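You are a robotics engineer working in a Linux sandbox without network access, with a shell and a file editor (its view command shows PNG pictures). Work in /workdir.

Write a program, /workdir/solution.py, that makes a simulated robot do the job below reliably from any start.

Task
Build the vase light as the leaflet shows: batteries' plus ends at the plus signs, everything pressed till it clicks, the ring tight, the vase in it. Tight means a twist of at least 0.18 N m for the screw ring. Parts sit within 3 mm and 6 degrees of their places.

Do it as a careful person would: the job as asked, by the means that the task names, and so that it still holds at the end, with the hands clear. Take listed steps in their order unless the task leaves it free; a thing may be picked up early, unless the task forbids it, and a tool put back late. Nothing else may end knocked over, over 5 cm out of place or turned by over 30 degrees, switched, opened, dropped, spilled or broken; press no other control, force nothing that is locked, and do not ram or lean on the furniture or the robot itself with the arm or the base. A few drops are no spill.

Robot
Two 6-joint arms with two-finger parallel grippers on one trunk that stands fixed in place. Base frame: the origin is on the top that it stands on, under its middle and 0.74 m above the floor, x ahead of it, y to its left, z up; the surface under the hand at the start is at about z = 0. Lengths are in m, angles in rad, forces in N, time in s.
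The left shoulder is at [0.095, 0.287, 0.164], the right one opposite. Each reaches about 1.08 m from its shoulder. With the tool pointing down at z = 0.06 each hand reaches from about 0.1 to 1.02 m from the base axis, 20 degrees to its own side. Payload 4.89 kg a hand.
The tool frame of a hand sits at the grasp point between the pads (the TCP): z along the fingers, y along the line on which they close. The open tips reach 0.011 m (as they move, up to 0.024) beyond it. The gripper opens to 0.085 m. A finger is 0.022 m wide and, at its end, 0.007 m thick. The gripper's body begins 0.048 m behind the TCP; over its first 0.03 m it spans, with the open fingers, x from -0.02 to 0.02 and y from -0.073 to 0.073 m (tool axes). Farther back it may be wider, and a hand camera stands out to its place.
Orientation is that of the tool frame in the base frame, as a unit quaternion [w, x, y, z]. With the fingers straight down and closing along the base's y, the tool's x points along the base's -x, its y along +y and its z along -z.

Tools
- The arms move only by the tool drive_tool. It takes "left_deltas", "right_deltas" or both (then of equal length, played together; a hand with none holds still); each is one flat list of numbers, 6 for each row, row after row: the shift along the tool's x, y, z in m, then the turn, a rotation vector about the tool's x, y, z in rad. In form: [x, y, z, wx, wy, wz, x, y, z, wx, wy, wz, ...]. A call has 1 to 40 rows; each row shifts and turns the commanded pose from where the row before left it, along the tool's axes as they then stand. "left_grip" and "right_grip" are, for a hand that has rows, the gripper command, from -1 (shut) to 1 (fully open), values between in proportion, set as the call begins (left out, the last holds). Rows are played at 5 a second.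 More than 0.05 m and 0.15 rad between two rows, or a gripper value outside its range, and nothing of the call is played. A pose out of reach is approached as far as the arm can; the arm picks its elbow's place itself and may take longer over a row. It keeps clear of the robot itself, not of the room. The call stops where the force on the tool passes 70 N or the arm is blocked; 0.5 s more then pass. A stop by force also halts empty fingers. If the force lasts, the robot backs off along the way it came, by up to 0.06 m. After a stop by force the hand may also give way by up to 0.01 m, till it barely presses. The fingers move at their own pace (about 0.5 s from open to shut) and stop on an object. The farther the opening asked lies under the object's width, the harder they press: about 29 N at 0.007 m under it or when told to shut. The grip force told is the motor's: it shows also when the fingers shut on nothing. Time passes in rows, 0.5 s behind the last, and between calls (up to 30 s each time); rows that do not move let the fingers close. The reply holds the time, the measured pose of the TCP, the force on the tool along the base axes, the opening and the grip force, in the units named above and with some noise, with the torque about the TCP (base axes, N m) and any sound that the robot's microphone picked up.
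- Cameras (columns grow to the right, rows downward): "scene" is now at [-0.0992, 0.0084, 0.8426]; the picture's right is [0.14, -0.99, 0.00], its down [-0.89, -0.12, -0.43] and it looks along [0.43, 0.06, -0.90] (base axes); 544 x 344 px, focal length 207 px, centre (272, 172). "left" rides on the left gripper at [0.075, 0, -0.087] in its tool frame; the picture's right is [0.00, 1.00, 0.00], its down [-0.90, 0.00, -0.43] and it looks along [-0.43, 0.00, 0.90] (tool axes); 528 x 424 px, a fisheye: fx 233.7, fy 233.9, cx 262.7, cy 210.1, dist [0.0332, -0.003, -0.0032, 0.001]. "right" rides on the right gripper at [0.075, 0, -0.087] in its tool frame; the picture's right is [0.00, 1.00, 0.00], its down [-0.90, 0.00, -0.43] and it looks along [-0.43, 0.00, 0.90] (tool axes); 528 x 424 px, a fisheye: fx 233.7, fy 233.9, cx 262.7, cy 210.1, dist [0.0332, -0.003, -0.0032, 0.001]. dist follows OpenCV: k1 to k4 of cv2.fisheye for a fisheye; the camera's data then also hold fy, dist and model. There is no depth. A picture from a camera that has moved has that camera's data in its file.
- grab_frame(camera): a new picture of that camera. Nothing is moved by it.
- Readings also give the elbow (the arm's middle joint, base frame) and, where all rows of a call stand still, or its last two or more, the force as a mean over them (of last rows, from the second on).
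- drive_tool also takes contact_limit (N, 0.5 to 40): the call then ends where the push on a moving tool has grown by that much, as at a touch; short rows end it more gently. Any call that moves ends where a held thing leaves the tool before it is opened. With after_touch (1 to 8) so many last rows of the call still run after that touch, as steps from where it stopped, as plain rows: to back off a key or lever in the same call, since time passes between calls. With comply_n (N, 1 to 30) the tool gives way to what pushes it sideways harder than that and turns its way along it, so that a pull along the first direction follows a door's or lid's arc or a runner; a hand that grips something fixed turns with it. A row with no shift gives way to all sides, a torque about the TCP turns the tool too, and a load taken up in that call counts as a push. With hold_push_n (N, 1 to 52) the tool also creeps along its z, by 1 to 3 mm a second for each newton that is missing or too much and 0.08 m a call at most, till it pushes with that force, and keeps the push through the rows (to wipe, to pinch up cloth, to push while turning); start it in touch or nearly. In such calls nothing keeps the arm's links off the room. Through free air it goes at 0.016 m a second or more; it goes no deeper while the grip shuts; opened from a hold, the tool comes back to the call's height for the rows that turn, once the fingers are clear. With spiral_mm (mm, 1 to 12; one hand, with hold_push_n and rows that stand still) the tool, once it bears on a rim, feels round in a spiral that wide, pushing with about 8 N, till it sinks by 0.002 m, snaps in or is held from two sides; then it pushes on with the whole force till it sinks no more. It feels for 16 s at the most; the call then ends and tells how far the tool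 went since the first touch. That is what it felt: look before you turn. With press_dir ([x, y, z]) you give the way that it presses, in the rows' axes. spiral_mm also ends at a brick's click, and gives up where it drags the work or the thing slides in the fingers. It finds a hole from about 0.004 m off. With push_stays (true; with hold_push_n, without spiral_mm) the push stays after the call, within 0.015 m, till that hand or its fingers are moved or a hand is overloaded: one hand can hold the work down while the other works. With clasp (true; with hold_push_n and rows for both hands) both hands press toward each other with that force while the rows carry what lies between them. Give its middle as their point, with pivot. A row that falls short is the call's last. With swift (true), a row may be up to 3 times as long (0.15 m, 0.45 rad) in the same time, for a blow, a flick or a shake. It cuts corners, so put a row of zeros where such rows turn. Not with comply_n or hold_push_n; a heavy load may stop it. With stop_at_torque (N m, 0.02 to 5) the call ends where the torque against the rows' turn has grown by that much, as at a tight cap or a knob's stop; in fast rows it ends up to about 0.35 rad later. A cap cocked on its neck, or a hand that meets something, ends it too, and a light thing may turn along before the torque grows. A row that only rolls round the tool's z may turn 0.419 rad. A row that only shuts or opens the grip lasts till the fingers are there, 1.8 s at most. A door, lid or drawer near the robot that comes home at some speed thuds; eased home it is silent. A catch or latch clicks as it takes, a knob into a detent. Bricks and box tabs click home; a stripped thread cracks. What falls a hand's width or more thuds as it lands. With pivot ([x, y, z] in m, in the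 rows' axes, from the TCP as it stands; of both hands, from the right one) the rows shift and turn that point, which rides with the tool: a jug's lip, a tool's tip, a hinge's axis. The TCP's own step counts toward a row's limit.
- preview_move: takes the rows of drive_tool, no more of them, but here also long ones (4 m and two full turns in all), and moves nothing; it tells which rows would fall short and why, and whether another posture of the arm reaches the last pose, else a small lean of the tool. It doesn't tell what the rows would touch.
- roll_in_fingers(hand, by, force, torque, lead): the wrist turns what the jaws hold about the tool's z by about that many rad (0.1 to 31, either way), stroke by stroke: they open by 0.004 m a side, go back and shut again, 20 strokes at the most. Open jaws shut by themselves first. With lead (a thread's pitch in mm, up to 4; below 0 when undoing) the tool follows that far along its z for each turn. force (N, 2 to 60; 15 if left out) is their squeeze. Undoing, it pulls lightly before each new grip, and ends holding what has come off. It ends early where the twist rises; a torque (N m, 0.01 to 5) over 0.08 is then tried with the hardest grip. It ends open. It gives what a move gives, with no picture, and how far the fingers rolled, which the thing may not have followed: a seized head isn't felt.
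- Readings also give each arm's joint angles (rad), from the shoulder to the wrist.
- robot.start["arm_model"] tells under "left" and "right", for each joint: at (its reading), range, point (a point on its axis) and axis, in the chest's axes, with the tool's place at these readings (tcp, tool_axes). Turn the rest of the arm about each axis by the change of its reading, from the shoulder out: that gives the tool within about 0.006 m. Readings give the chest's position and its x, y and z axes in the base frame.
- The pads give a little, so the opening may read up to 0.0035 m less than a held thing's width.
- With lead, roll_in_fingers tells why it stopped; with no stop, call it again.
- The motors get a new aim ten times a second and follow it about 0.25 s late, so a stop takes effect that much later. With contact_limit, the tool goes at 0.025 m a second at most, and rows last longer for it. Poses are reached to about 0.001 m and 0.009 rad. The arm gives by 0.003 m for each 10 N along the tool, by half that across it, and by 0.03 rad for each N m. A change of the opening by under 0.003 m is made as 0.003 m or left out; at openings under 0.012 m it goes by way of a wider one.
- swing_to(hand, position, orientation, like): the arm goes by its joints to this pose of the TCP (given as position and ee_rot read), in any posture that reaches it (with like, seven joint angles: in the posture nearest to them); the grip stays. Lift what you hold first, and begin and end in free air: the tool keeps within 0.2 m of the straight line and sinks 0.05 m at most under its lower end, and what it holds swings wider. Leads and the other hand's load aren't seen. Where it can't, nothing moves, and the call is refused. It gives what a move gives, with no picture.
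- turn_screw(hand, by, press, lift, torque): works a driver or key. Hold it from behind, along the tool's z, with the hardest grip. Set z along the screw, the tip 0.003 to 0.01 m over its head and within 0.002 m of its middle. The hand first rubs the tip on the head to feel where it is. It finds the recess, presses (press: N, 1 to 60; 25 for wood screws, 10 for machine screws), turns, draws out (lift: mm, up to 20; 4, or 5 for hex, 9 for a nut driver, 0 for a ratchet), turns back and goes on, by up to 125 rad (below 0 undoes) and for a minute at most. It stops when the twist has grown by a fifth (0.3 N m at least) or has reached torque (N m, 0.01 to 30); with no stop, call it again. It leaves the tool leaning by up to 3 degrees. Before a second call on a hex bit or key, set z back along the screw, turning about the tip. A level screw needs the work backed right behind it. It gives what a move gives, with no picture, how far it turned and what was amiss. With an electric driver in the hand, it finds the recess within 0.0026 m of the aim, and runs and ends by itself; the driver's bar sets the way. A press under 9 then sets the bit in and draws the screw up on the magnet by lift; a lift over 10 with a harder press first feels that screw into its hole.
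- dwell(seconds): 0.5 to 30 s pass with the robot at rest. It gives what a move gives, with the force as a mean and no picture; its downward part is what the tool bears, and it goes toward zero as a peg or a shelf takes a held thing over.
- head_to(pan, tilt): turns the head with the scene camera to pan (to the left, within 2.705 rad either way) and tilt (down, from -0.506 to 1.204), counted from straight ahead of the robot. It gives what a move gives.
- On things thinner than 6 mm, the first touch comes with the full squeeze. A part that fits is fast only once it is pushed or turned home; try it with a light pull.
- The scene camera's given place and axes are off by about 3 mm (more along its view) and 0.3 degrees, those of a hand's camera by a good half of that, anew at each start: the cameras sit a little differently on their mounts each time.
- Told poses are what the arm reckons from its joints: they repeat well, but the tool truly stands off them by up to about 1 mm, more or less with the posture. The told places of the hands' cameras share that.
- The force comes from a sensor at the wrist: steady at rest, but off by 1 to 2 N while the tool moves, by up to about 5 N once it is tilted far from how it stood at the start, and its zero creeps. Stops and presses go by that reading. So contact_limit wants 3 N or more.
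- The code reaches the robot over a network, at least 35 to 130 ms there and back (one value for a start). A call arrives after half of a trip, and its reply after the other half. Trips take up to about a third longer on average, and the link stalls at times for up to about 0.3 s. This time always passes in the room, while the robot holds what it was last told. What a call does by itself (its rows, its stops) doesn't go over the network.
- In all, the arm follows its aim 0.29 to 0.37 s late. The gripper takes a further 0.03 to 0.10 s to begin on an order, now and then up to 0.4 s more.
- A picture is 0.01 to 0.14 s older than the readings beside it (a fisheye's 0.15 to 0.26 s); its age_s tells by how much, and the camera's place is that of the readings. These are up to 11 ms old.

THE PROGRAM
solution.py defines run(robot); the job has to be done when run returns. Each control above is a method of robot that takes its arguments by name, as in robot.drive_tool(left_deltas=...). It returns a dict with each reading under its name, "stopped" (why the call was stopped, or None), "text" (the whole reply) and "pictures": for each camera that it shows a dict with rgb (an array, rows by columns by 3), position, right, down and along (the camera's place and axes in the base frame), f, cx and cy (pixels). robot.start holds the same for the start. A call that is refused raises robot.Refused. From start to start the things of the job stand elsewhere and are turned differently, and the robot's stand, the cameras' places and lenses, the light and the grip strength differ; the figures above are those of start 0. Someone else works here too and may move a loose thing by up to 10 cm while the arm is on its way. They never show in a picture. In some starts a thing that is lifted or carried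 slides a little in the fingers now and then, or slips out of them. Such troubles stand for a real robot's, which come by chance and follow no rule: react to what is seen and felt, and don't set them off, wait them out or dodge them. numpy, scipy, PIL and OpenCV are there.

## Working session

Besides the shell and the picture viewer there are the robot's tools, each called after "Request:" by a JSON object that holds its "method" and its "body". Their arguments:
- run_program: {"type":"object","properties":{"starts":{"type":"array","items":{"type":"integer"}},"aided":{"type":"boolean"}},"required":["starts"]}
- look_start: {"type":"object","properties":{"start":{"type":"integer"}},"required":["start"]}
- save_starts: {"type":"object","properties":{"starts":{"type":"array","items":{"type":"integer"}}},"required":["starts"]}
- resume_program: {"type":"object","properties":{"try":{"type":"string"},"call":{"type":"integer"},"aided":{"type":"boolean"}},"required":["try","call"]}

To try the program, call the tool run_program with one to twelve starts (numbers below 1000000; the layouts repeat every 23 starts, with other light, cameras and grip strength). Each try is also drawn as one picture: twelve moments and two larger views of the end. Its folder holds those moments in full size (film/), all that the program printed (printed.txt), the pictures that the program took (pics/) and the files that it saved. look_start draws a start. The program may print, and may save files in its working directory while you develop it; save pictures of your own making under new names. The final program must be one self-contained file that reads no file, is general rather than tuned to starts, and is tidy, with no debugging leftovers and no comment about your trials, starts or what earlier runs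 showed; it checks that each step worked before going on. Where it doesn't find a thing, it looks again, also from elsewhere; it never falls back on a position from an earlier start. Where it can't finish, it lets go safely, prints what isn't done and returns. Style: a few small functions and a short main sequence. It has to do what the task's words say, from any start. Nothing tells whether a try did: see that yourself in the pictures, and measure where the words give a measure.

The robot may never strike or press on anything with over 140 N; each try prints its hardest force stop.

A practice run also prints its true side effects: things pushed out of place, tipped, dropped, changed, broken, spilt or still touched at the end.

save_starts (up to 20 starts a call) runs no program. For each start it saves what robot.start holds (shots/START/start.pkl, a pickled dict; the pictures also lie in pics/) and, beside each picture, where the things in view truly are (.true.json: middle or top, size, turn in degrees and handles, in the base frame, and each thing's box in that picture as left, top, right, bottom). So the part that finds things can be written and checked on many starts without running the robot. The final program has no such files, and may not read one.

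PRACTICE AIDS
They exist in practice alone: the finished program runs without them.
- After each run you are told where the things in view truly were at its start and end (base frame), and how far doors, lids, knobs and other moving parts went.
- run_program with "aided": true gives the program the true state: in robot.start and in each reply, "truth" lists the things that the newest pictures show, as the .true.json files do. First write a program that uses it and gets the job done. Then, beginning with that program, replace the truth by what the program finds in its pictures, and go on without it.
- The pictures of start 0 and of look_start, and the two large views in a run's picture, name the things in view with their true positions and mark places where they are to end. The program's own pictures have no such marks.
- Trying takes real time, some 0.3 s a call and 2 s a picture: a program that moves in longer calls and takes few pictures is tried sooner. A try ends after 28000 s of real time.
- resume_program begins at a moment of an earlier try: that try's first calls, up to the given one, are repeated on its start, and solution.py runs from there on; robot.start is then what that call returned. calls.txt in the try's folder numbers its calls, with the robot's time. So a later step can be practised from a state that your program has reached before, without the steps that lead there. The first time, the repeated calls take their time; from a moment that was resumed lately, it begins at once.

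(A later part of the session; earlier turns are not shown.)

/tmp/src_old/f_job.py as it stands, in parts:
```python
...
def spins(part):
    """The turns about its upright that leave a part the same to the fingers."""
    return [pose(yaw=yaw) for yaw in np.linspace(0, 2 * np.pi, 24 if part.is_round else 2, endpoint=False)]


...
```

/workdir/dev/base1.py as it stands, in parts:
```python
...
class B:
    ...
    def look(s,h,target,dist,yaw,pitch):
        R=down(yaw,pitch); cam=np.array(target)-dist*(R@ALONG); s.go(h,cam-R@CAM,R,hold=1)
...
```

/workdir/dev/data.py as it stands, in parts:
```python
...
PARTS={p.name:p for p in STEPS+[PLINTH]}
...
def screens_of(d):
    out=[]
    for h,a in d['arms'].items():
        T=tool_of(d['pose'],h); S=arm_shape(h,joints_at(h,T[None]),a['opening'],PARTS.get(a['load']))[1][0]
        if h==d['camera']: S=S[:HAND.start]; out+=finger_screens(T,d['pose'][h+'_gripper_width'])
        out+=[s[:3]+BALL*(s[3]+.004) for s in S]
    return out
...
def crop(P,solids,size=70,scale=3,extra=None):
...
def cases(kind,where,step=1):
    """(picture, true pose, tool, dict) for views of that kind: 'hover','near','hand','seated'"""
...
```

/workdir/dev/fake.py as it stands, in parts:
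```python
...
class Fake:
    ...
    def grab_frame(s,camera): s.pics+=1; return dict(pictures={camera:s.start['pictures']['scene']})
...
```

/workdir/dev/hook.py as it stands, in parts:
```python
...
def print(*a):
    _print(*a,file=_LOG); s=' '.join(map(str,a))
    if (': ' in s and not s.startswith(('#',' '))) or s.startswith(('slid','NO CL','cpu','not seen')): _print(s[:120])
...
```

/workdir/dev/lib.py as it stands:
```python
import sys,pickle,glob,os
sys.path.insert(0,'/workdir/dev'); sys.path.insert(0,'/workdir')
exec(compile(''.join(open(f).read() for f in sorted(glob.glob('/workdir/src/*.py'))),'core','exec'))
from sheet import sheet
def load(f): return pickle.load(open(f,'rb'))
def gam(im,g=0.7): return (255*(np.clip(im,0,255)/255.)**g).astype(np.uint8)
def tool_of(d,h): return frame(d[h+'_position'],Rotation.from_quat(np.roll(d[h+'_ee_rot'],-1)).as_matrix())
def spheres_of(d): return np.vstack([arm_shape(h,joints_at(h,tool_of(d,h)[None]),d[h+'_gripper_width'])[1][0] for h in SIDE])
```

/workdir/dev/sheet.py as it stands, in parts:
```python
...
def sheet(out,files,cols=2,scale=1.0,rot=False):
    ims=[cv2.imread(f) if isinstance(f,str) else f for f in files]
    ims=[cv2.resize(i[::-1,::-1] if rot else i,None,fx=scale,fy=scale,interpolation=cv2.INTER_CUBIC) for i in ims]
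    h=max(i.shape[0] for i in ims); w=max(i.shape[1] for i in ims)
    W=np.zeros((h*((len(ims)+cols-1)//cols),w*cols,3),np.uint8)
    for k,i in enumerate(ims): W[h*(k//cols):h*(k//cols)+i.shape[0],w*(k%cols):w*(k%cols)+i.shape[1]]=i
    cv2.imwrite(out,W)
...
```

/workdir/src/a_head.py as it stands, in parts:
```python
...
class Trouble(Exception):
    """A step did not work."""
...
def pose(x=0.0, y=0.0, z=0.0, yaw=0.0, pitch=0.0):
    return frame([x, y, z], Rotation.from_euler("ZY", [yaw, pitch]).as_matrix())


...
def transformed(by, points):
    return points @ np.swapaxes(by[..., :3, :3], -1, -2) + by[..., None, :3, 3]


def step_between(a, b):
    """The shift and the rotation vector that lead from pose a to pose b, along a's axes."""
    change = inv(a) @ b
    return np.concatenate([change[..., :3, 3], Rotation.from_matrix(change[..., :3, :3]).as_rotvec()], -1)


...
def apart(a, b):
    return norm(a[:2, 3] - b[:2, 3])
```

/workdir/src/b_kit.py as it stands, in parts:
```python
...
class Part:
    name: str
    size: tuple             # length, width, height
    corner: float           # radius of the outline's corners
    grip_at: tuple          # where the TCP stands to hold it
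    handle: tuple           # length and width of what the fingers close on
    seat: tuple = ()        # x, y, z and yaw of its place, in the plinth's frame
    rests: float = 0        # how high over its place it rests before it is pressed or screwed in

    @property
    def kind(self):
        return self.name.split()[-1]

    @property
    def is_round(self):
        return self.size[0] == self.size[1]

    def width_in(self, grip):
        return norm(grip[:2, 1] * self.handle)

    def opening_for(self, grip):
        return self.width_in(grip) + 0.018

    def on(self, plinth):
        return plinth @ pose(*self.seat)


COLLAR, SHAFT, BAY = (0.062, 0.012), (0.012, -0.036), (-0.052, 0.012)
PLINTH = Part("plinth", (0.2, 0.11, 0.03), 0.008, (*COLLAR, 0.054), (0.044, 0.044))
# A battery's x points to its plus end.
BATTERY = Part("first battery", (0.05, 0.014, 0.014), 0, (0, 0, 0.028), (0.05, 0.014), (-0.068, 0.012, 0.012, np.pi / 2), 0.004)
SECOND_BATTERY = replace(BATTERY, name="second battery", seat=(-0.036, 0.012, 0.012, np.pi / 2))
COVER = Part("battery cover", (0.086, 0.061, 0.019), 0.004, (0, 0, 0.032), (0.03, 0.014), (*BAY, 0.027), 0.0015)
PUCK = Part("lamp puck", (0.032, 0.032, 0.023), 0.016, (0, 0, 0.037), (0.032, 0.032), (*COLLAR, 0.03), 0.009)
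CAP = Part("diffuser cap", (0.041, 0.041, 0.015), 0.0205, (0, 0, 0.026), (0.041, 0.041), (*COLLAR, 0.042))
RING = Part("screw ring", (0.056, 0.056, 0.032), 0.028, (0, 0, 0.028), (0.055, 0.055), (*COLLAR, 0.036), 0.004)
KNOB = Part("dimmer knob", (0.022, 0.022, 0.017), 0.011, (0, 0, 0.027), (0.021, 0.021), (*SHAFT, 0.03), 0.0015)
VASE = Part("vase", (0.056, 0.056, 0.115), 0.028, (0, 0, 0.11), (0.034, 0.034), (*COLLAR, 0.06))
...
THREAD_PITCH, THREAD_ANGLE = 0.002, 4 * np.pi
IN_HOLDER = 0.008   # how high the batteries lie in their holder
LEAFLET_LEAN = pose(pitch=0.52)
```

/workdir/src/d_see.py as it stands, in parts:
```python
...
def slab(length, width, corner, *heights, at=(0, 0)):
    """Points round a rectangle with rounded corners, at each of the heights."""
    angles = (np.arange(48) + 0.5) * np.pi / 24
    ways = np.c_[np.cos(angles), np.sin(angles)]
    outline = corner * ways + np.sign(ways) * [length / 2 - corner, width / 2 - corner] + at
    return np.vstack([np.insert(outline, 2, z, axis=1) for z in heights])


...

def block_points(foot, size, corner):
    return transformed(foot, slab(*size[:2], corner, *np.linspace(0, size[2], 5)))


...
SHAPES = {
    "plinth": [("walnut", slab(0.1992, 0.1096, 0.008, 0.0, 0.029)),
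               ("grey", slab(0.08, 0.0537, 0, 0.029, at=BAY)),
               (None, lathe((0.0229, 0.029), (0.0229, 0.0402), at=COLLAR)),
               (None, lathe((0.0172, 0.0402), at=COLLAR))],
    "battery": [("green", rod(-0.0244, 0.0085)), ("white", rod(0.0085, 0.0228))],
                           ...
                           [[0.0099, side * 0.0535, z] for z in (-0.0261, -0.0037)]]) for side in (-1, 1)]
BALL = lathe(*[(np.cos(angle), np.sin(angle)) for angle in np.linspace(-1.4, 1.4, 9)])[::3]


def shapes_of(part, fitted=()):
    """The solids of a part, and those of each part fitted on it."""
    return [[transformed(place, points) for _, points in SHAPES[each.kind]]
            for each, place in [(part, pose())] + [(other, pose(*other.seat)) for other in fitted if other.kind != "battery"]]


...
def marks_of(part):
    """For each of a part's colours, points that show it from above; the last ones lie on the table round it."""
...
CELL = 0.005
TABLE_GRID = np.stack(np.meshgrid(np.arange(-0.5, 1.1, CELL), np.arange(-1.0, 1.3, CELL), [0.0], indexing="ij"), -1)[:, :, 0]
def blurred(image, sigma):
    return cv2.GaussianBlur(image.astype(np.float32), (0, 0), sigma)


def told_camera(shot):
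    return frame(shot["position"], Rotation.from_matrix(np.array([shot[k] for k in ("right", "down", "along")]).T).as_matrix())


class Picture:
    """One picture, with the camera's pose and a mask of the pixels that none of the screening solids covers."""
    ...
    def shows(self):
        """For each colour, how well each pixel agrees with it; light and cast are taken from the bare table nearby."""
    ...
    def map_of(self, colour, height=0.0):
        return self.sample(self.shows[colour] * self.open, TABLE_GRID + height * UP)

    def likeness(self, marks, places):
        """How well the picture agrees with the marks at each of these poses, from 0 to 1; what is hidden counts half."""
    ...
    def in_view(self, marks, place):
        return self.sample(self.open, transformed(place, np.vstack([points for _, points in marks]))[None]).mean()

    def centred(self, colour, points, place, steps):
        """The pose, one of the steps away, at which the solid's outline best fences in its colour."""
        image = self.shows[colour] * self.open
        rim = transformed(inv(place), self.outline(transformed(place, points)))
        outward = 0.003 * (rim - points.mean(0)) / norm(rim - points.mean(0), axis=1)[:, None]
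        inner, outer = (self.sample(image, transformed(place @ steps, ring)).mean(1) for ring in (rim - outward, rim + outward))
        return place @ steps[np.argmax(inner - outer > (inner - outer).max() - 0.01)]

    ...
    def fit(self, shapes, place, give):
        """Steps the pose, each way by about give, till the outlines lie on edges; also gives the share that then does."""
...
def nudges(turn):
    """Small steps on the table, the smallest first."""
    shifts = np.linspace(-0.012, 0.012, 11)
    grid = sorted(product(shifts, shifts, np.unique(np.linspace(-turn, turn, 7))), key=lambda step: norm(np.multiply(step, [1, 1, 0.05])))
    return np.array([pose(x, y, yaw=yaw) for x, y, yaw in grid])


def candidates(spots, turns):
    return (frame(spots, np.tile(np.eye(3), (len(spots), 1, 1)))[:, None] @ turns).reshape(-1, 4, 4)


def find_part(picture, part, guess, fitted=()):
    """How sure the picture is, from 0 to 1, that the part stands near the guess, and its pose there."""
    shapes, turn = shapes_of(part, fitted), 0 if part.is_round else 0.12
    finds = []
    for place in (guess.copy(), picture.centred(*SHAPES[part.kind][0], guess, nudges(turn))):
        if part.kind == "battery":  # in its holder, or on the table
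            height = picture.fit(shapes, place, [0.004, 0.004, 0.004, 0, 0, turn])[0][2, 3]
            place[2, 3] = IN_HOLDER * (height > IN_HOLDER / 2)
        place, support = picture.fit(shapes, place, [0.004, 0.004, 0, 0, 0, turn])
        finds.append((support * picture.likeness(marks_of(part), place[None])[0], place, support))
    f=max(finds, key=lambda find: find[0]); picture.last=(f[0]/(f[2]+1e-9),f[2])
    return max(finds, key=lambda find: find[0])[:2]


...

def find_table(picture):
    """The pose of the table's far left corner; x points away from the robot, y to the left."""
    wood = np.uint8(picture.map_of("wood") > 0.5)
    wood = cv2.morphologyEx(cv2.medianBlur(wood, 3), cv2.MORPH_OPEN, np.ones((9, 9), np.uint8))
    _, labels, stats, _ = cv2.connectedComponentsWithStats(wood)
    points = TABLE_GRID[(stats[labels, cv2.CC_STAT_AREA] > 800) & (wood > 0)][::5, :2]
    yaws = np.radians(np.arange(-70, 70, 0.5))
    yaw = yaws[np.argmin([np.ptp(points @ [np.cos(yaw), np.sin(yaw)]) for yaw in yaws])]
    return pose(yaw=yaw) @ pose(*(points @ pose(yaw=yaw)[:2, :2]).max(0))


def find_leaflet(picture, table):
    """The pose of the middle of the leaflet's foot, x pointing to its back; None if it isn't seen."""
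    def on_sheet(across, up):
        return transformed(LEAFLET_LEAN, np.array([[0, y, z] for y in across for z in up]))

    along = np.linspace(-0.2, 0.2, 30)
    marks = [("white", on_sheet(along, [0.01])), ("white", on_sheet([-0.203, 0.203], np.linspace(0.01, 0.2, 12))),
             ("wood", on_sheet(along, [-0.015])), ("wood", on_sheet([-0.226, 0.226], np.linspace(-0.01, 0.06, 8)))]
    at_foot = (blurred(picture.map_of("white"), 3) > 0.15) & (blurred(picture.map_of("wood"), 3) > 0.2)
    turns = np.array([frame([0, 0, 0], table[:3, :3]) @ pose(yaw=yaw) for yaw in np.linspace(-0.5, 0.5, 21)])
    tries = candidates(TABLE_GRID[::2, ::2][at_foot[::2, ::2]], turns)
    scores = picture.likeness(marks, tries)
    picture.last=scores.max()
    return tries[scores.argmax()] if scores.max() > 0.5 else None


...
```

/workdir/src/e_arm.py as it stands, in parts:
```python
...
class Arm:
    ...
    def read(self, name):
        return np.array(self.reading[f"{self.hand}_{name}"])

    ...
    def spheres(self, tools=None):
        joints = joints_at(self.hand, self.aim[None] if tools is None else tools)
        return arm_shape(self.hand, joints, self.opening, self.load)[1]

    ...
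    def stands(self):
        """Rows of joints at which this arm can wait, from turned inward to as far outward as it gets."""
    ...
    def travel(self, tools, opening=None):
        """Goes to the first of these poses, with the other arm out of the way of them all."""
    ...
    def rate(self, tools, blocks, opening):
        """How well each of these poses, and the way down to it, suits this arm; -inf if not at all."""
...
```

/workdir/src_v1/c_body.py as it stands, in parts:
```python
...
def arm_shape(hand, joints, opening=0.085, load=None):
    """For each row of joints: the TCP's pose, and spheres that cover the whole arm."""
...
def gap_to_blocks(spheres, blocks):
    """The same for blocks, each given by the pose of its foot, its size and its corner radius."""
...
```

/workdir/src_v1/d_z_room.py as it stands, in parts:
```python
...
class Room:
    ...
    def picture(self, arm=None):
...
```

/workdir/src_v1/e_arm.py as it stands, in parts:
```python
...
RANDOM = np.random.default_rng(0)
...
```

View /tmp/b.png

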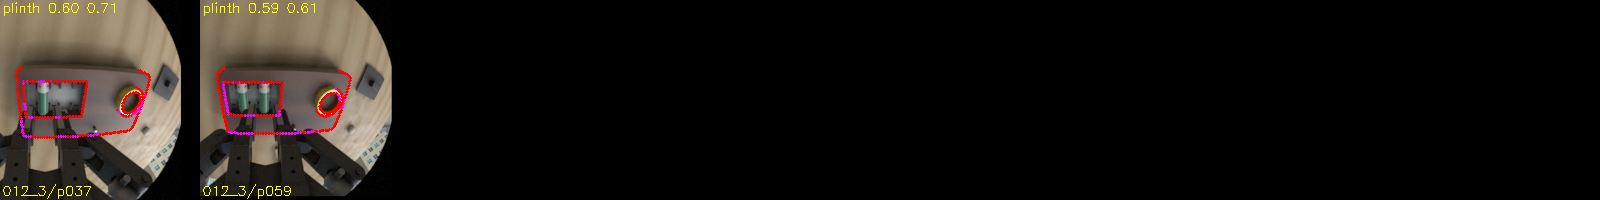

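```bash
cd /workdir; grep -n -B4 -A3 "not in the fingers" runs/01[269]_*/log.txt | cut -c1-260 | sed 's/^runs.//' | head -120
```

```text
016_start1/log.txt-173-#149 t233 l move<fetch n6 [0.295, -0.3724, 0.1766] F [0.2, -1.0, -0.4] w 0.0 25.4 stopped in row 5 (left hand): the held thing left the tool; the commanded pose is now the measured one
016_start1/log.txt-174-screw ring: the left hand did not arrive (stopped in row 5 (left hand): the held thing left the tool; the commanded pose is now the measured one)
016_start1/log.txt-175-#150 t234 l move<rise<back_off n3 [0.2949, -0.3722, 0.2003] F [0.0, -0.4, -0.7] w 0.0 25.6
016_start1/log.txt-176-#151 t238 l travel<home_in<bring_over_seat n14 [0.2859, -0.1986, 0.2189] F [-0.1, -0.8, -0.1] w 0.0 26.0
016_start1/log.txt:177:screw ring: the screw ring is not in the fingers
016_start1/log.txt-178-#152 t240 l travel<look_at<search n5 [0.2859, -0.158, 0.3] F [-0.2, -0.8, -0.8] w 0.0852 0.0
016_start1/log.txt-179-#153 pic left screw ring ['look_at', 'search', 'fetch']
016_start1/log.txt-180-      moved screw ring ([0.295, -0.372, 0.016], -81.0, 0) -> ([0.289, -0.335, 0.016], -81.0, 0)
--
016_start12/log.txt-18-#18 pic left plinth ['home_in', 'take', 'shift_plinth']
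016_start12/log.txt-19-#19 t44 l move<settle<take n3 [0.2925, -0.2665, 0.0835] F [0.0, -0.2, 0.6] w 0.0624 0.1
016_start12/log.txt-20-#20 t46 l feel<take<shift_plinth n8 [0.2924, -0.2666, 0.0531] F [-0.1, 0.0, 0.1] w 0.0624 0.1
016_start12/log.txt-21-#21 t48 l take<shift_plinth<fetch n1 [0.2923, -0.2666, 0.0534] F [0.1, -0.2, 0.1] w 0.0 17.9
016_start12/log.txt:22:first battery: the plinth is not in the fingers
016_start12/log.txt-23-#22 t49 l back_off n1 [0.2924, -0.2668, 0.0536] F [0.1, 0.3, 0.1] w 0.0499 0.1
016_start12/log.txt-24-#23 t51 l move<rise<back_off n6 [0.2924, -0.2668, 0.1994] F [0.1, 0.3, -0.3] w 0.0499 0.1
016_start12/log.txt-25-#24 t53 l travel<look_at<search n5 [0.2915, -0.2268, 0.2996] F [0.0, -0.8, 0.0] w 0.0848 0.0
--
016_start3/log.txt-116-#103 t184 l move<fetch n6 [0.2772, 0.5984, 0.1816] F [-0.1, 0.3, -0.3] w 0.0141 39.6
016_start3/log.txt-117-#104 t186 l travel<home_in<bring_over_seat n19 [0.3558, 0.5697, 0.2025] F [-0.1, -0.3, 0.2] w 0.0 31.5 heard: thud stopped in row 5 (left hand): the held thing left the tool; the commanded pose is now the measured one
016_start3/log.txt-118-battery cover: the left hand did not arrive (stopped in row 5 (left hand): the held thing left the tool; the commanded pose is now the measured one)
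016_start3/log.txt-119-#105 t190 l travel<home_in<bring_over_seat n14 [0.5346, 0.3364, 0.2086] F [0.1, 0.8, -0.1] w 0.0 32.0
016_start3/log.txt:120:battery cover: the battery cover is not in the fingers
016_start3/log.txt-121-#106 t192 l travel<look_at<search n5 [0.5691, 0.316, 0.2996] F [-0.3, 0.4, 0.1] w 0.0851 0.1
016_start3/log.txt-122-#107 pic left battery cover ['look_at', 'search', 'fetch']
016_start3/log.txt-123-      moved battery cover ([0.277, 0.598, 0.01], -95.0, 0) -> ([0.324, 0.583, 0.01], -117.0, 0)
--
019_start104/log.txt-22-#22 t46 l feel<take<fetch n8 [0.067, 0.1895, 0.0356] F [-0.1, -0.8, 2.0] w 0.0324 0.1
019_start104/log.txt-23-#23 t47 l take<fetch n1 [0.0669, 0.1896, 0.0367] F [-1.6, -1.3, 3.2] w 0.014 24.3
019_start104/log.txt-24-#24 t49 l move<fetch n6 [0.0488, 0.1665, 0.1817] F [-0.1, 0.2, 0.4] w 0.014 23.8
019_start104/log.txt-25-#25 t52 l travel<set_down<fetch n10 [-0.0485, 0.1227, 0.1744] F [-0.2, 0.2, 0.8] w 0.0 17.8 heard: thud stopped in row 10 (left hand): the held thing left the tool; the commanded pose is now the measured one
019_start104/log.txt:26:first battery: the first battery is not in the fingers
019_start104/log.txt-27-#26 t53 l move<rise<back_off n3 [-0.0485, 0.1228, 0.1997] F [-0.1, 0.4, -0.3] w 0.0 18.1
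019_start104/log.txt-28-#27 t55 l travel<look_at<search n5 [-0.0884, 0.1229, 0.2998] F [0.2, 0.2, 0.2] w 0.0852 0.1
019_start104/log.txt-29-#28 pic left first battery ['look_at', 'search', 'fetch']
--
019_start104/log.txt-75-#70 t127 l feel<take<fetch n8 [0.1078, 0.0491, 0.0279] F [-0.1, 0.5, 0.8] w 0.032 0.1
019_start104/log.txt-76-#71 t128 l take<fetch n1 [0.1078, 0.0491, 0.0279] F [0.0, 0.1, 1.0] w 0.014 23.8
019_start104/log.txt-77-#72 t130 l move<fetch n6 [0.1084, 0.0498, 0.1776] F [-0.4, 0.2, -0.5] w 0.014 23.7
019_start104/log.txt-78-#73 t132 l travel<home_in<bring_over_seat n32 [0.1293, -0.0083, 0.1984] F [-0.4, -0.1, 0.4] w 0.0 19.3 heard: thud stopped in row 6 (left hand): the held thing left the tool; the commanded pose is now the measured one
019_start104/log.txt:79:second battery: the second battery is not in the fingers
019_start104/log.txt-80-#74 t133 l move<rise<back_off n3 [0.1292, -0.0081, 0.2] F [-0.6, 0.3, -0.1] w 0.0 18.7
019_start104/log.txt-81-#75 t135 l travel<look_at<search n5 [0.1293, -0.0483, 0.3004] F [-0.7, 0.4, -0.6] w 0.0852 0.1
019_start104/log.txt-82-#76 pic left second battery ['look_at', 'search', 'fetch']
--
019_start48/log.txt-40-#35 t62 r travel<home_in<bring_over_seat n3 [0.2468, -0.0606, 0.1921] F [0.3, 0.0, 0.0] w 0.014 27.6
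019_start48/log.txt-41-#36 pic right plinth ['home_in', 'bring_over_seat', 'seat']
019_start48/log.txt-42-      in hand battery [-0.4 -0.3 23.1] tilt 11 size [0.014, 0.05, 0.014] [0.161, 0.178]
019_start48/log.txt-43-#37 t63 r move<home_in<bring_over_seat n5 [0.2464, -0.0607, 0.0885] F [0.4, 0.5, -0.3] w 0.0 20.8 heard: thud stopped in row 4 (right hand): the held thing left the tool; the commanded pose is now the measured one
019_start48/log.txt:44:first battery: the first battery is not in the fingers
019_start48/log.txt-45-#38 t64 r back_off n1 [0.2463, -0.0607, 0.0882] F [0.5, 0.2, 0.0] w 0.0081 0.1
019_start48/log.txt-46-#39 t66 r move<rise<back_off n5 [0.2464, -0.0611, 0.2003] F [0.3, 0.1, -0.2] w 0.0081 0.0
019_start48/log.txt-47-#40 t68 r travel<look_at<search n5 [0.2258, -0.0263, 0.2999] F [0.4, 0.6, -0.2] w 0.0848 0.1
```

```bash
cd /workdir; cat > dev/t.py <<'EOF'
from data import *
ims=[]
for kind in 'battery cover puck cap ring knob vase'.split():
    E=[]
    for d,t,T in cases(kind,'hand'):
        a=d['arms'][d['camera']]; p=PARTS[a['load']]; P=Picture(d['pic'],T@d['mount'],screens_of(d))
        true=inv(T)@t
        if true[2,3]>p.grip_at[2]+.012 or abs(true[1,3])>.004: continue
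        for dz in (0,-.004,-.008):
            held=a['held'].copy(); held[2,3]=true[2,3]+dz
            shapes=[[transformed(held,s) for s in shapes_of(p)[0]]]
            f,sup=max([P.fit(shapes,T@pose(z=z),[0.0005,0,0.004,0,0,0]) for z in (0,0.005)],key=lambda f:f[1]); e=step_between(T,f)*1000
            E.append([e[0],e[2]+dz*1000,sup,dz])
        if len(E)%24==3: ims.append(cv2.resize(crop(P,[transformed(f,s) for s in shapes[0]],220,1),(200,200)))
    E=np.array(E); print(kind,len(E),'x',np.percentile(E[:,0],[0,50,100]),'z',np.percentile(E[:,1],[0,5,50,95,100]),'sup',np.percentile(E[:,2],[0,5,50]))
sheet('/tmp/a.png',ims[:32],8)
EOF
python3 dev/t.py
```

```text
battery 165 x [-0.18  0.04  0.3 ] z [-0.88 -0.47  0.51  1.44  1.98] sup [0.71 0.75 0.96]
cover 66 x [-0.3   0.41  1.54] z [-0.39 -0.28  0.53  1.22  1.29] sup [0.63 0.7  0.9 ]
puck 66 x [-0.16  0.36  0.73] z [-1.73 -1.19 -0.53  0.36  0.76] sup [0.69 0.69 0.98]
cap 84 x [-0.06  0.02  0.08] z [-6.51 -0.37  0.29  1.26  1.45] sup [0.4  0.88 1.  ]
ring 48 x [-0.55  0.03  0.73] z [-10.85  -1.73   0.18   0.86   3.27] sup [0.5  0.53 0.76]
knob 66 x [-0.07  0.04  0.1 ] z [-8.   -2.2   0.2   1.36  1.51] sup [0.   0.85 0.92]
vase 48 x [-0.51  0.04  0.3 ] z [-4.61 -2.43 -0.55  2.01  6.25] sup [0.38 0.51 0.72]
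```

View /tmp/a.png

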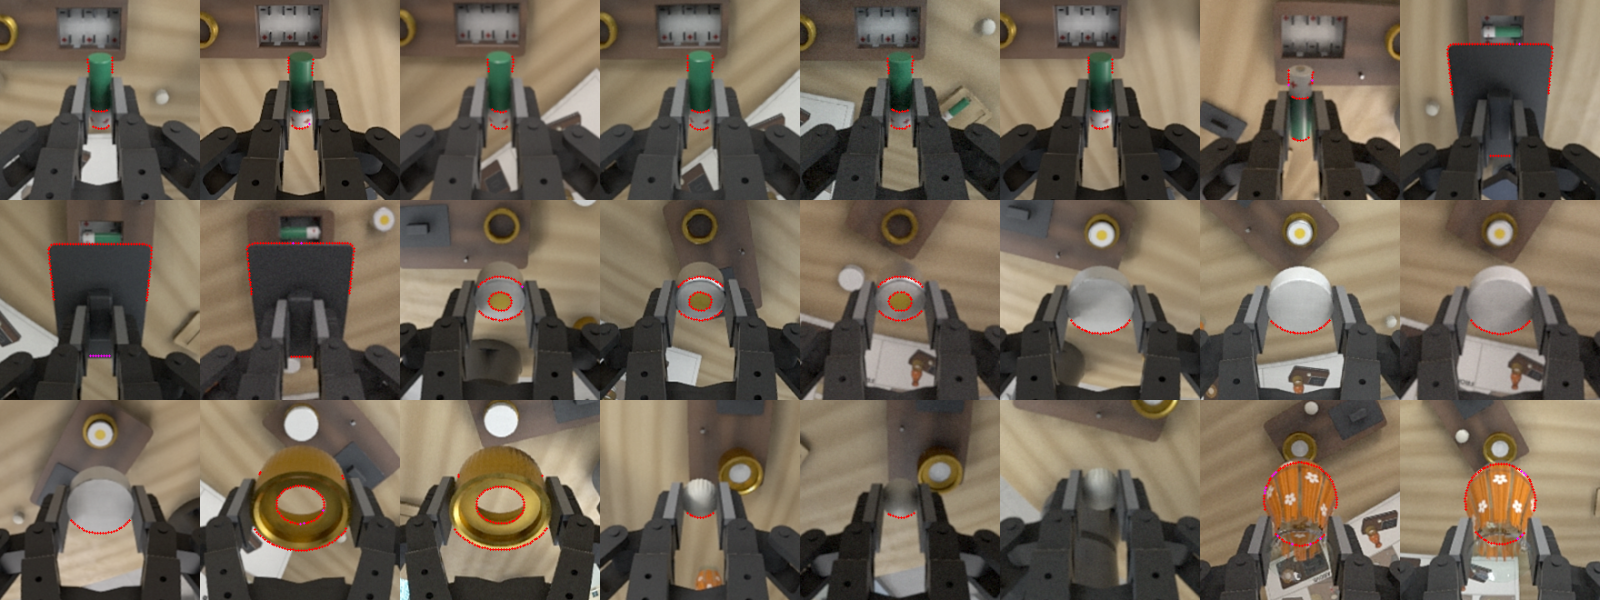

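```bash
cd /workdir; git init -q 2>/dev/null; git mv -k src/d_z_room.py src/e_room.py 2>/dev/null; mv src/d_z_room.py src/e_room.py; mv src/e_arm.py src/f_arm.py; mv src/f_job.py src/g_job.py; rm -rf .git
python3 - <<'EOF'
s=open('src/b_kit.py').read()
s=s.replace('''    @property
    def is_round''','''    @property
    def clicks(self):
        return self.kind in ("battery", "cover", "puck", "knob")

    @property
    def is_round''')
s=s.replace('''        return plinth @ pose(*self.seat)
''','''        return plinth @ pose(*self.seat)

    def block(self, place):
        return place, self.size, self.corner
''')
s=s.replace("RING = Part(\"screw ring\", (0.056, 0.056, 0.032), 0.028, (0, 0, 0.028), (0.055, 0.055), (*COLLAR, 0.036), 0.004)","RING = Part(\"screw ring\", (0.056, 0.056, 0.032), 0.028, (0, 0, 0.028), (0.055, 0.055), (*COLLAR, 0.036), 0.004)")
open('src/b_kit.py','w').write(s)

s=open('src/d_see.py').read()
a=s.index('def find_part'); b=s.index('def find_table')
s=s[:a]+'''def marks_at(part, height):
    return marks_of(part)[:-1] if height > ON_PLINTH else marks_of(part)


def find_part(picture, part, guess, fitted=()):
    """How sure the picture is, from 0 to 1, that the part stands near the guess, and its pose there."""
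    shapes, marks = shapes_of(part, fitted), marks_at(part, guess[2, 3])
    raised, turn = guess[2, 3] > ON_PLINTH, 0 if part.is_round else 0.12
    finds = []
    for place in (guess.copy(), picture.centred(*SHAPES[part.kind][0], guess, nudges(turn))):
        if part.kind == "battery" and not raised:  # in its holder, or on the table
            height = picture.fit(shapes, place, [0.004, 0.004, 0.004, 0, 0, turn])[0][2, 3]
            place[2, 3] = IN_HOLDER * (height > IN_HOLDER / 2)
        place, support = picture.fit(shapes, place, [0.004, 0.004, 0.003 * raised, 0, 0, turn])
        finds.append((support * picture.likeness(marks, place[None])[0], place))
    return max(finds, key=lambda find: find[0])


def best_guess(picture, part, height, taken):
    """Where at this height under the camera, outside of the taken blocks, the part's colours show best; or None."""
    marks = marks_at(part, height)
    shown = blurred(picture.map_of(marks[0][0], height + marks[0][1][0, 2]), 0.2 * part.size[1] / CELL) > 0.25
    ground = blurred(picture.map_of("walnut" if height > ON_PLINTH else "wood", height), 0.6 * part.size[0] / CELL) > 0.2
    steeply = norm(TABLE_GRID[..., :2] - picture.camera[:2, 3], axis=2) < 0.9 * picture.camera[2, 3]
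    stride = 1 if part.size[0] < 0.06 else 2
    spots = TABLE_GRID[::stride, ::stride][(shown & ground & steeply)[::stride, ::stride]] + height * UP
    spots = spots[gap_to_blocks(np.insert(spots + 0.005 * UP, 3, 0, axis=1)[:, None], taken) > 0.003]
    if len(spots):
        tries = candidates(spots, spins(1 if part.is_round else 36))
        scores = picture.likeness(marks, tries)
        if scores.max() > 0.5:
            return tries[scores.argmax()]
    return None


'''+s[b:]
s=s.replace("    picture.last=scores.max()\n","")
s=s.replace('''BALL = lathe''','''BALL = lathe''')
s=s.replace('''def shapes_of(''','''def gripper_solids(opening):
    return [slab(0.044, 0.2, 0, -0.06, -0.047)] + [slab(0.025, 0.15, 0, -0.05, 0.024, at=(0, side * (opening / 2 + 0.0745)))
                                                   for side in (-1, 1)]


def shapes_of(''')
s=s.replace('''def block_points(foot, size, corner):
    return transformed(foot, slab(*size[:2], corner, *np.linspace(0, size[2], 5)))''','''def block_solid(foot, size, corner, margin=0.0):
    return transformed(foot, slab(size[0] + margin, size[1] + margin, corner, *np.linspace(-margin, size[2], 5)))''')
open('src/d_see.py','w').write(s)
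s=open('src/b_kit.py').read()
s=s.replace('''IN_HOLDER = 0.008   # how high the batteries lie in their holder
''','''IN_HOLDER = 0.008   # how high the batteries lie in their holder
ON_PLINTH = 0.009   # what lies higher than this lies on the plinth
''')
open('src/b_kit.py','w').write(s)
EOF
sed -i 's/block_points/block_solid/g' dev/*.py
cat > src/e_room.py <<'EOF'


# ---------------------------------------------------------------------------- what stands where

# How sure a picture has to be of a part in a new place; the parts that are easiest to tell come first.
SURE = {PLINTH: 0.55, VASE: 0.42, RING: 0.5, COVER: 0.6, BATTERY: 0.55, SECOND_BATTERY: 0.55, PUCK: 0.6, CAP: 0.6, KNOB: 0.58}


class Room:
    def __init__(self, robot):
        self.robot = robot
        self.arms = []
        self.table = self.leaflet = None
        self.places = {}        # the poses of the loose parts, as far as they are known
        self.last_seen = {}     # where the lost ones were
        self.fitted = []
        self.bare = np.zeros(TABLE_GRID.shape[:2], bool)
        self.holder = self.bare.copy()      # where the batteries' holder stands, which looks like wood

    def fixtures(self):
        return CAMERA_POST + [(self.leaflet @ LEAFLET_LEAN @ pose(0.05), (0.1, 0.43, 0.31), 0.0)]

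    def blocks(self, without=()):
        walls = [(self.table @ pose(0.52, 0, -1), (1.0, 6.0, 3.0), 0.0), (self.table @ pose(0, 0.8, -1), (6.0, 1.0, 3.0), 0.0)]
        places = dict(self.places)
        if PLINTH in places:
            places.update({part: part.on(places[PLINTH]) for part in self.fitted})
        return self.fixtures() + walls + [part.block(place) for part, place in places.items() if part not in without]

    def is_bare(self, spot, part, margin):
        radius = np.hypot(*part.size[:2]) / 2 + margin
        nearby = norm(TABLE_GRID - spot[:3, 3], axis=2) < radius
        ball = np.array([[[*spot[:2, 3], 0.01, radius]]])
        return nearby.any() and self.bare[nearby].mean() > 0.98 and gap_to_blocks(ball, self.blocks())[0] > 0

    def can_slide(self, way):
        """Whether the plinth stays on the bare table and off all things as it goes through these poses."""
        rim = np.array([[x, y, 0.015] for x in np.linspace(-0.1, 0.1, 9) for y in np.linspace(-0.055, 0.055, 5)])
        points = transformed(np.array([self.places[PLINTH], *way]), rim)
        gaps = gap_to_blocks(np.insert(points, 3, 0.0, axis=2), self.blocks(without=[PLINTH, *self.fitted]))
        left_behind = np.abs(transformed(inv(self.places[PLINTH]), points[-1])[:, :2]) > [0.125, 0.08]
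        cells = np.round((points[-1, left_behind.any(1), :2] - TABLE_GRID[0, 0, :2]) / CELL).astype(int)
        return gaps[1:].min() > min(gaps[0], 0.035) - 0.002 and self.bare[tuple(cells.T)].all()

    def is_in_seat(self, part):
        """Whether a loose part lies in its place on the plinth."""
        if part not in self.places or PLINTH not in self.places:
            return False
        off = step_between(part.on(self.places[PLINTH]), self.places[part])
        turn = 0 if part.is_round else np.sin(off[5]) if part == COVER else off[5]
        return norm(off[:2]) < 0.005 and abs(off[2] - part.rests / 2) < part.rests / 2 + 0.005 and abs(turn) < 0.15

    def lost(self, part, near):
        self.places.pop(part, None)
        self.last_seen[part] = near

    def arm_solids(self, looking=None):
        balls = np.vstack([arm.spheres()[0, :HAND.start if arm is looking else None] for arm in self.arms])
        return [ball[:3] + BALL * (ball[3] + 0.004) for ball in balls]

    def map_bare_table(self, picture):
        for part, place in self.places.items():
            if part.kind == "battery" and place[2, 3] == IN_HOLDER:
                self.holder |= norm(TABLE_GRID - place[:3, 3], axis=2) < 0.05
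        self.bare = (self.bare | (picture.map_of("wood") > 0.7)) & ~self.holder

    def find_anew(self, picture, part):
        """Like find_part, anywhere on the table; for a part that was lost, also on the plinth."""
        guesses = [best_guess(picture, part, IN_HOLDER * (part.kind == "battery"),
                              self.blocks(without=[part, *self.fitted * (part == PLINTH)]))]
        if part != PLINTH and part in self.last_seen and PLINTH in self.places:
            guesses += [part.on(self.places[PLINTH]) @ pose(z=part.rests),
                        best_guess(picture, part, PLINTH.size[2] - 0.008 * (part.kind == "battery"), self.blocks(without=[part, PLINTH]))]
        finds = [find_part(picture, part, guess, self.fitted * (part == PLINTH)) for guess in guesses if guess is not None]
        return max([find for find in finds if picture.in_view(marks_of(part), find[1]) > 0.65], key=lambda find: find[0], default=(0, None))

    def notice(self, picture):
        """Takes the places of the loose parts from a picture; gives those that it shows."""
        loose = [part for part in SURE if part not in self.fitted + [arm.load for arm in self.arms]]
        seen = {}
        for part in [part for part in loose if part in self.places]:
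            if picture.looks_down_on(part, self.places[part]):
                seen[part] = find_part(picture, part, self.places[part], self.fitted * (part == PLINTH))
        self.places.update({part: place for part, (sure, place) in seen.items() if sure > SURE[part]})
        for part in loose:
            if part not in self.places or part in seen and seen[part][0] < SURE[part]:
                sure, place = self.find_anew(picture, part)
                if sure > SURE[part]:
                    seen[part] = sure, place
                if part in seen and seen[part][0] > 0.6 * SURE[part]:
                    self.places[part] = seen[part][1]
        self.map_bare_table(picture)
        return [part for part in seen if seen[part][0] > 0.6 * SURE[part]]

    def locate(self, arm, part):
        """Looks from where the hand stands; if that doesn't show the part, it counts as lost."""
        if part not in self.notice(arm.look()):
            self.lost(part, self.places[part])
        return part in self.places

    def look_at(self, arms, point):
        """Takes a picture from high over this point, with the hand that gets there best."""
        cameras = np.array([pose(point[0, 3] + x, point[1, 3] + y, z) for z in (0.3, 0.36)
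                            for x in np.linspace(-0.1, 0.1, 5) for y in np.linspace(-0.1, 0.1, 5)])
        tools = (cameras[:, None] @ spins(12) @ TOOL_DOWN @ pose(-0.04)).reshape(-1, 4, 4)
        off = norm((tools @ pose(0.04))[:, :2, 3] - point[:2, 3], axis=1)
        merit = np.array([arm.rate(tools[:, None], self.blocks(), OPEN, arm.load) - 10 * off for arm in arms])
        if np.isfinite(merit).any():
            which, best = np.unravel_index(np.argmax(merit + RANDOM.uniform(0, 0.3, merit.shape)), merit.shape)
            arms[which].travel([tools[best]], None if arms[which].load else OPEN)
            self.notice(arms[which].look())

    def viewpoints(self):
        return [self.leaflet @ pose(-ahead, left) for ahead, left in
                [(0.26, 0.36), (0.26, -0.08), (0.42, 0.14), (0.1, 0.2), (0.45, 0.5), (0.42, -0.25), (0.05, 0.55)]]

    def survey(self):
        """Finds the table and the leaflet with the head's camera, and then the parts in front of the leaflet."""
        pan, tilt = self.robot.start["head pan, tilt"]
        for aside in (0, 0.4, -0.4):
            if aside:
                self.robot.head_to(pan=pan + aside, tilt=tilt)
            shot = self.robot.grab_frame(camera="scene")["pictures"]["scene"]
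            scene = Picture(shot, told_camera(shot), self.arm_solids())
            self.table = find_table(scene)
            self.leaflet = find_leaflet(scene, self.table)
            if self.leaflet is not None:
                break
        else:
            raise Trouble("the leaflet is nowhere to be seen")
        self.map_bare_table(scene)
        for arm in self.arms:
            arm.retreat = arm_shape(arm.hand, arm.stands()[-1:])[1][0, TRUNK]
        for point in self.viewpoints()[:2]:
            self.look_at(self.arms, point)

    def search(self, arms, part):
        """The part's pose; if it isn't known, looks for it from one place after another."""
        points = self.viewpoints()
        if part in self.last_seen:
            near = self.last_seen[part]
            points = [near] + sorted(points + [near], key=lambda point: apart(point, near))
        for point in points:
            if part not in self.places:
                self.look_at(arms, point)
        if part not in self.places:
            raise Trouble(f"the {part.name} is nowhere to be seen")
        return self.places[part]
EOF
python3 - <<'EOF'
import pickle
d=pickle.load(open('/workdir/shots/0/start.pkl','rb')); print({k:v for k,v in d.items() if k not in('pictures','arm_model','text')}.keys(), d.get('head pan, tilt'))
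EOF
```

```text
dict_keys(['stopped', 't', 'left_position', 'left_ee_rot', 'left_contact_force', 'left_moment', 'left_gripper_width', 'left_grasp_force', 'left_joint angles', 'left_elbow', 'right_position', 'right_ee_rot', 'right_contact_force', 'right_moment', 'right_gripper_width', 'right_grasp_force', 'right_joint angles', 'right_elbow', 'chest position', 'chest axes', 'head pan, tilt']) [0.138, 1.126]
```

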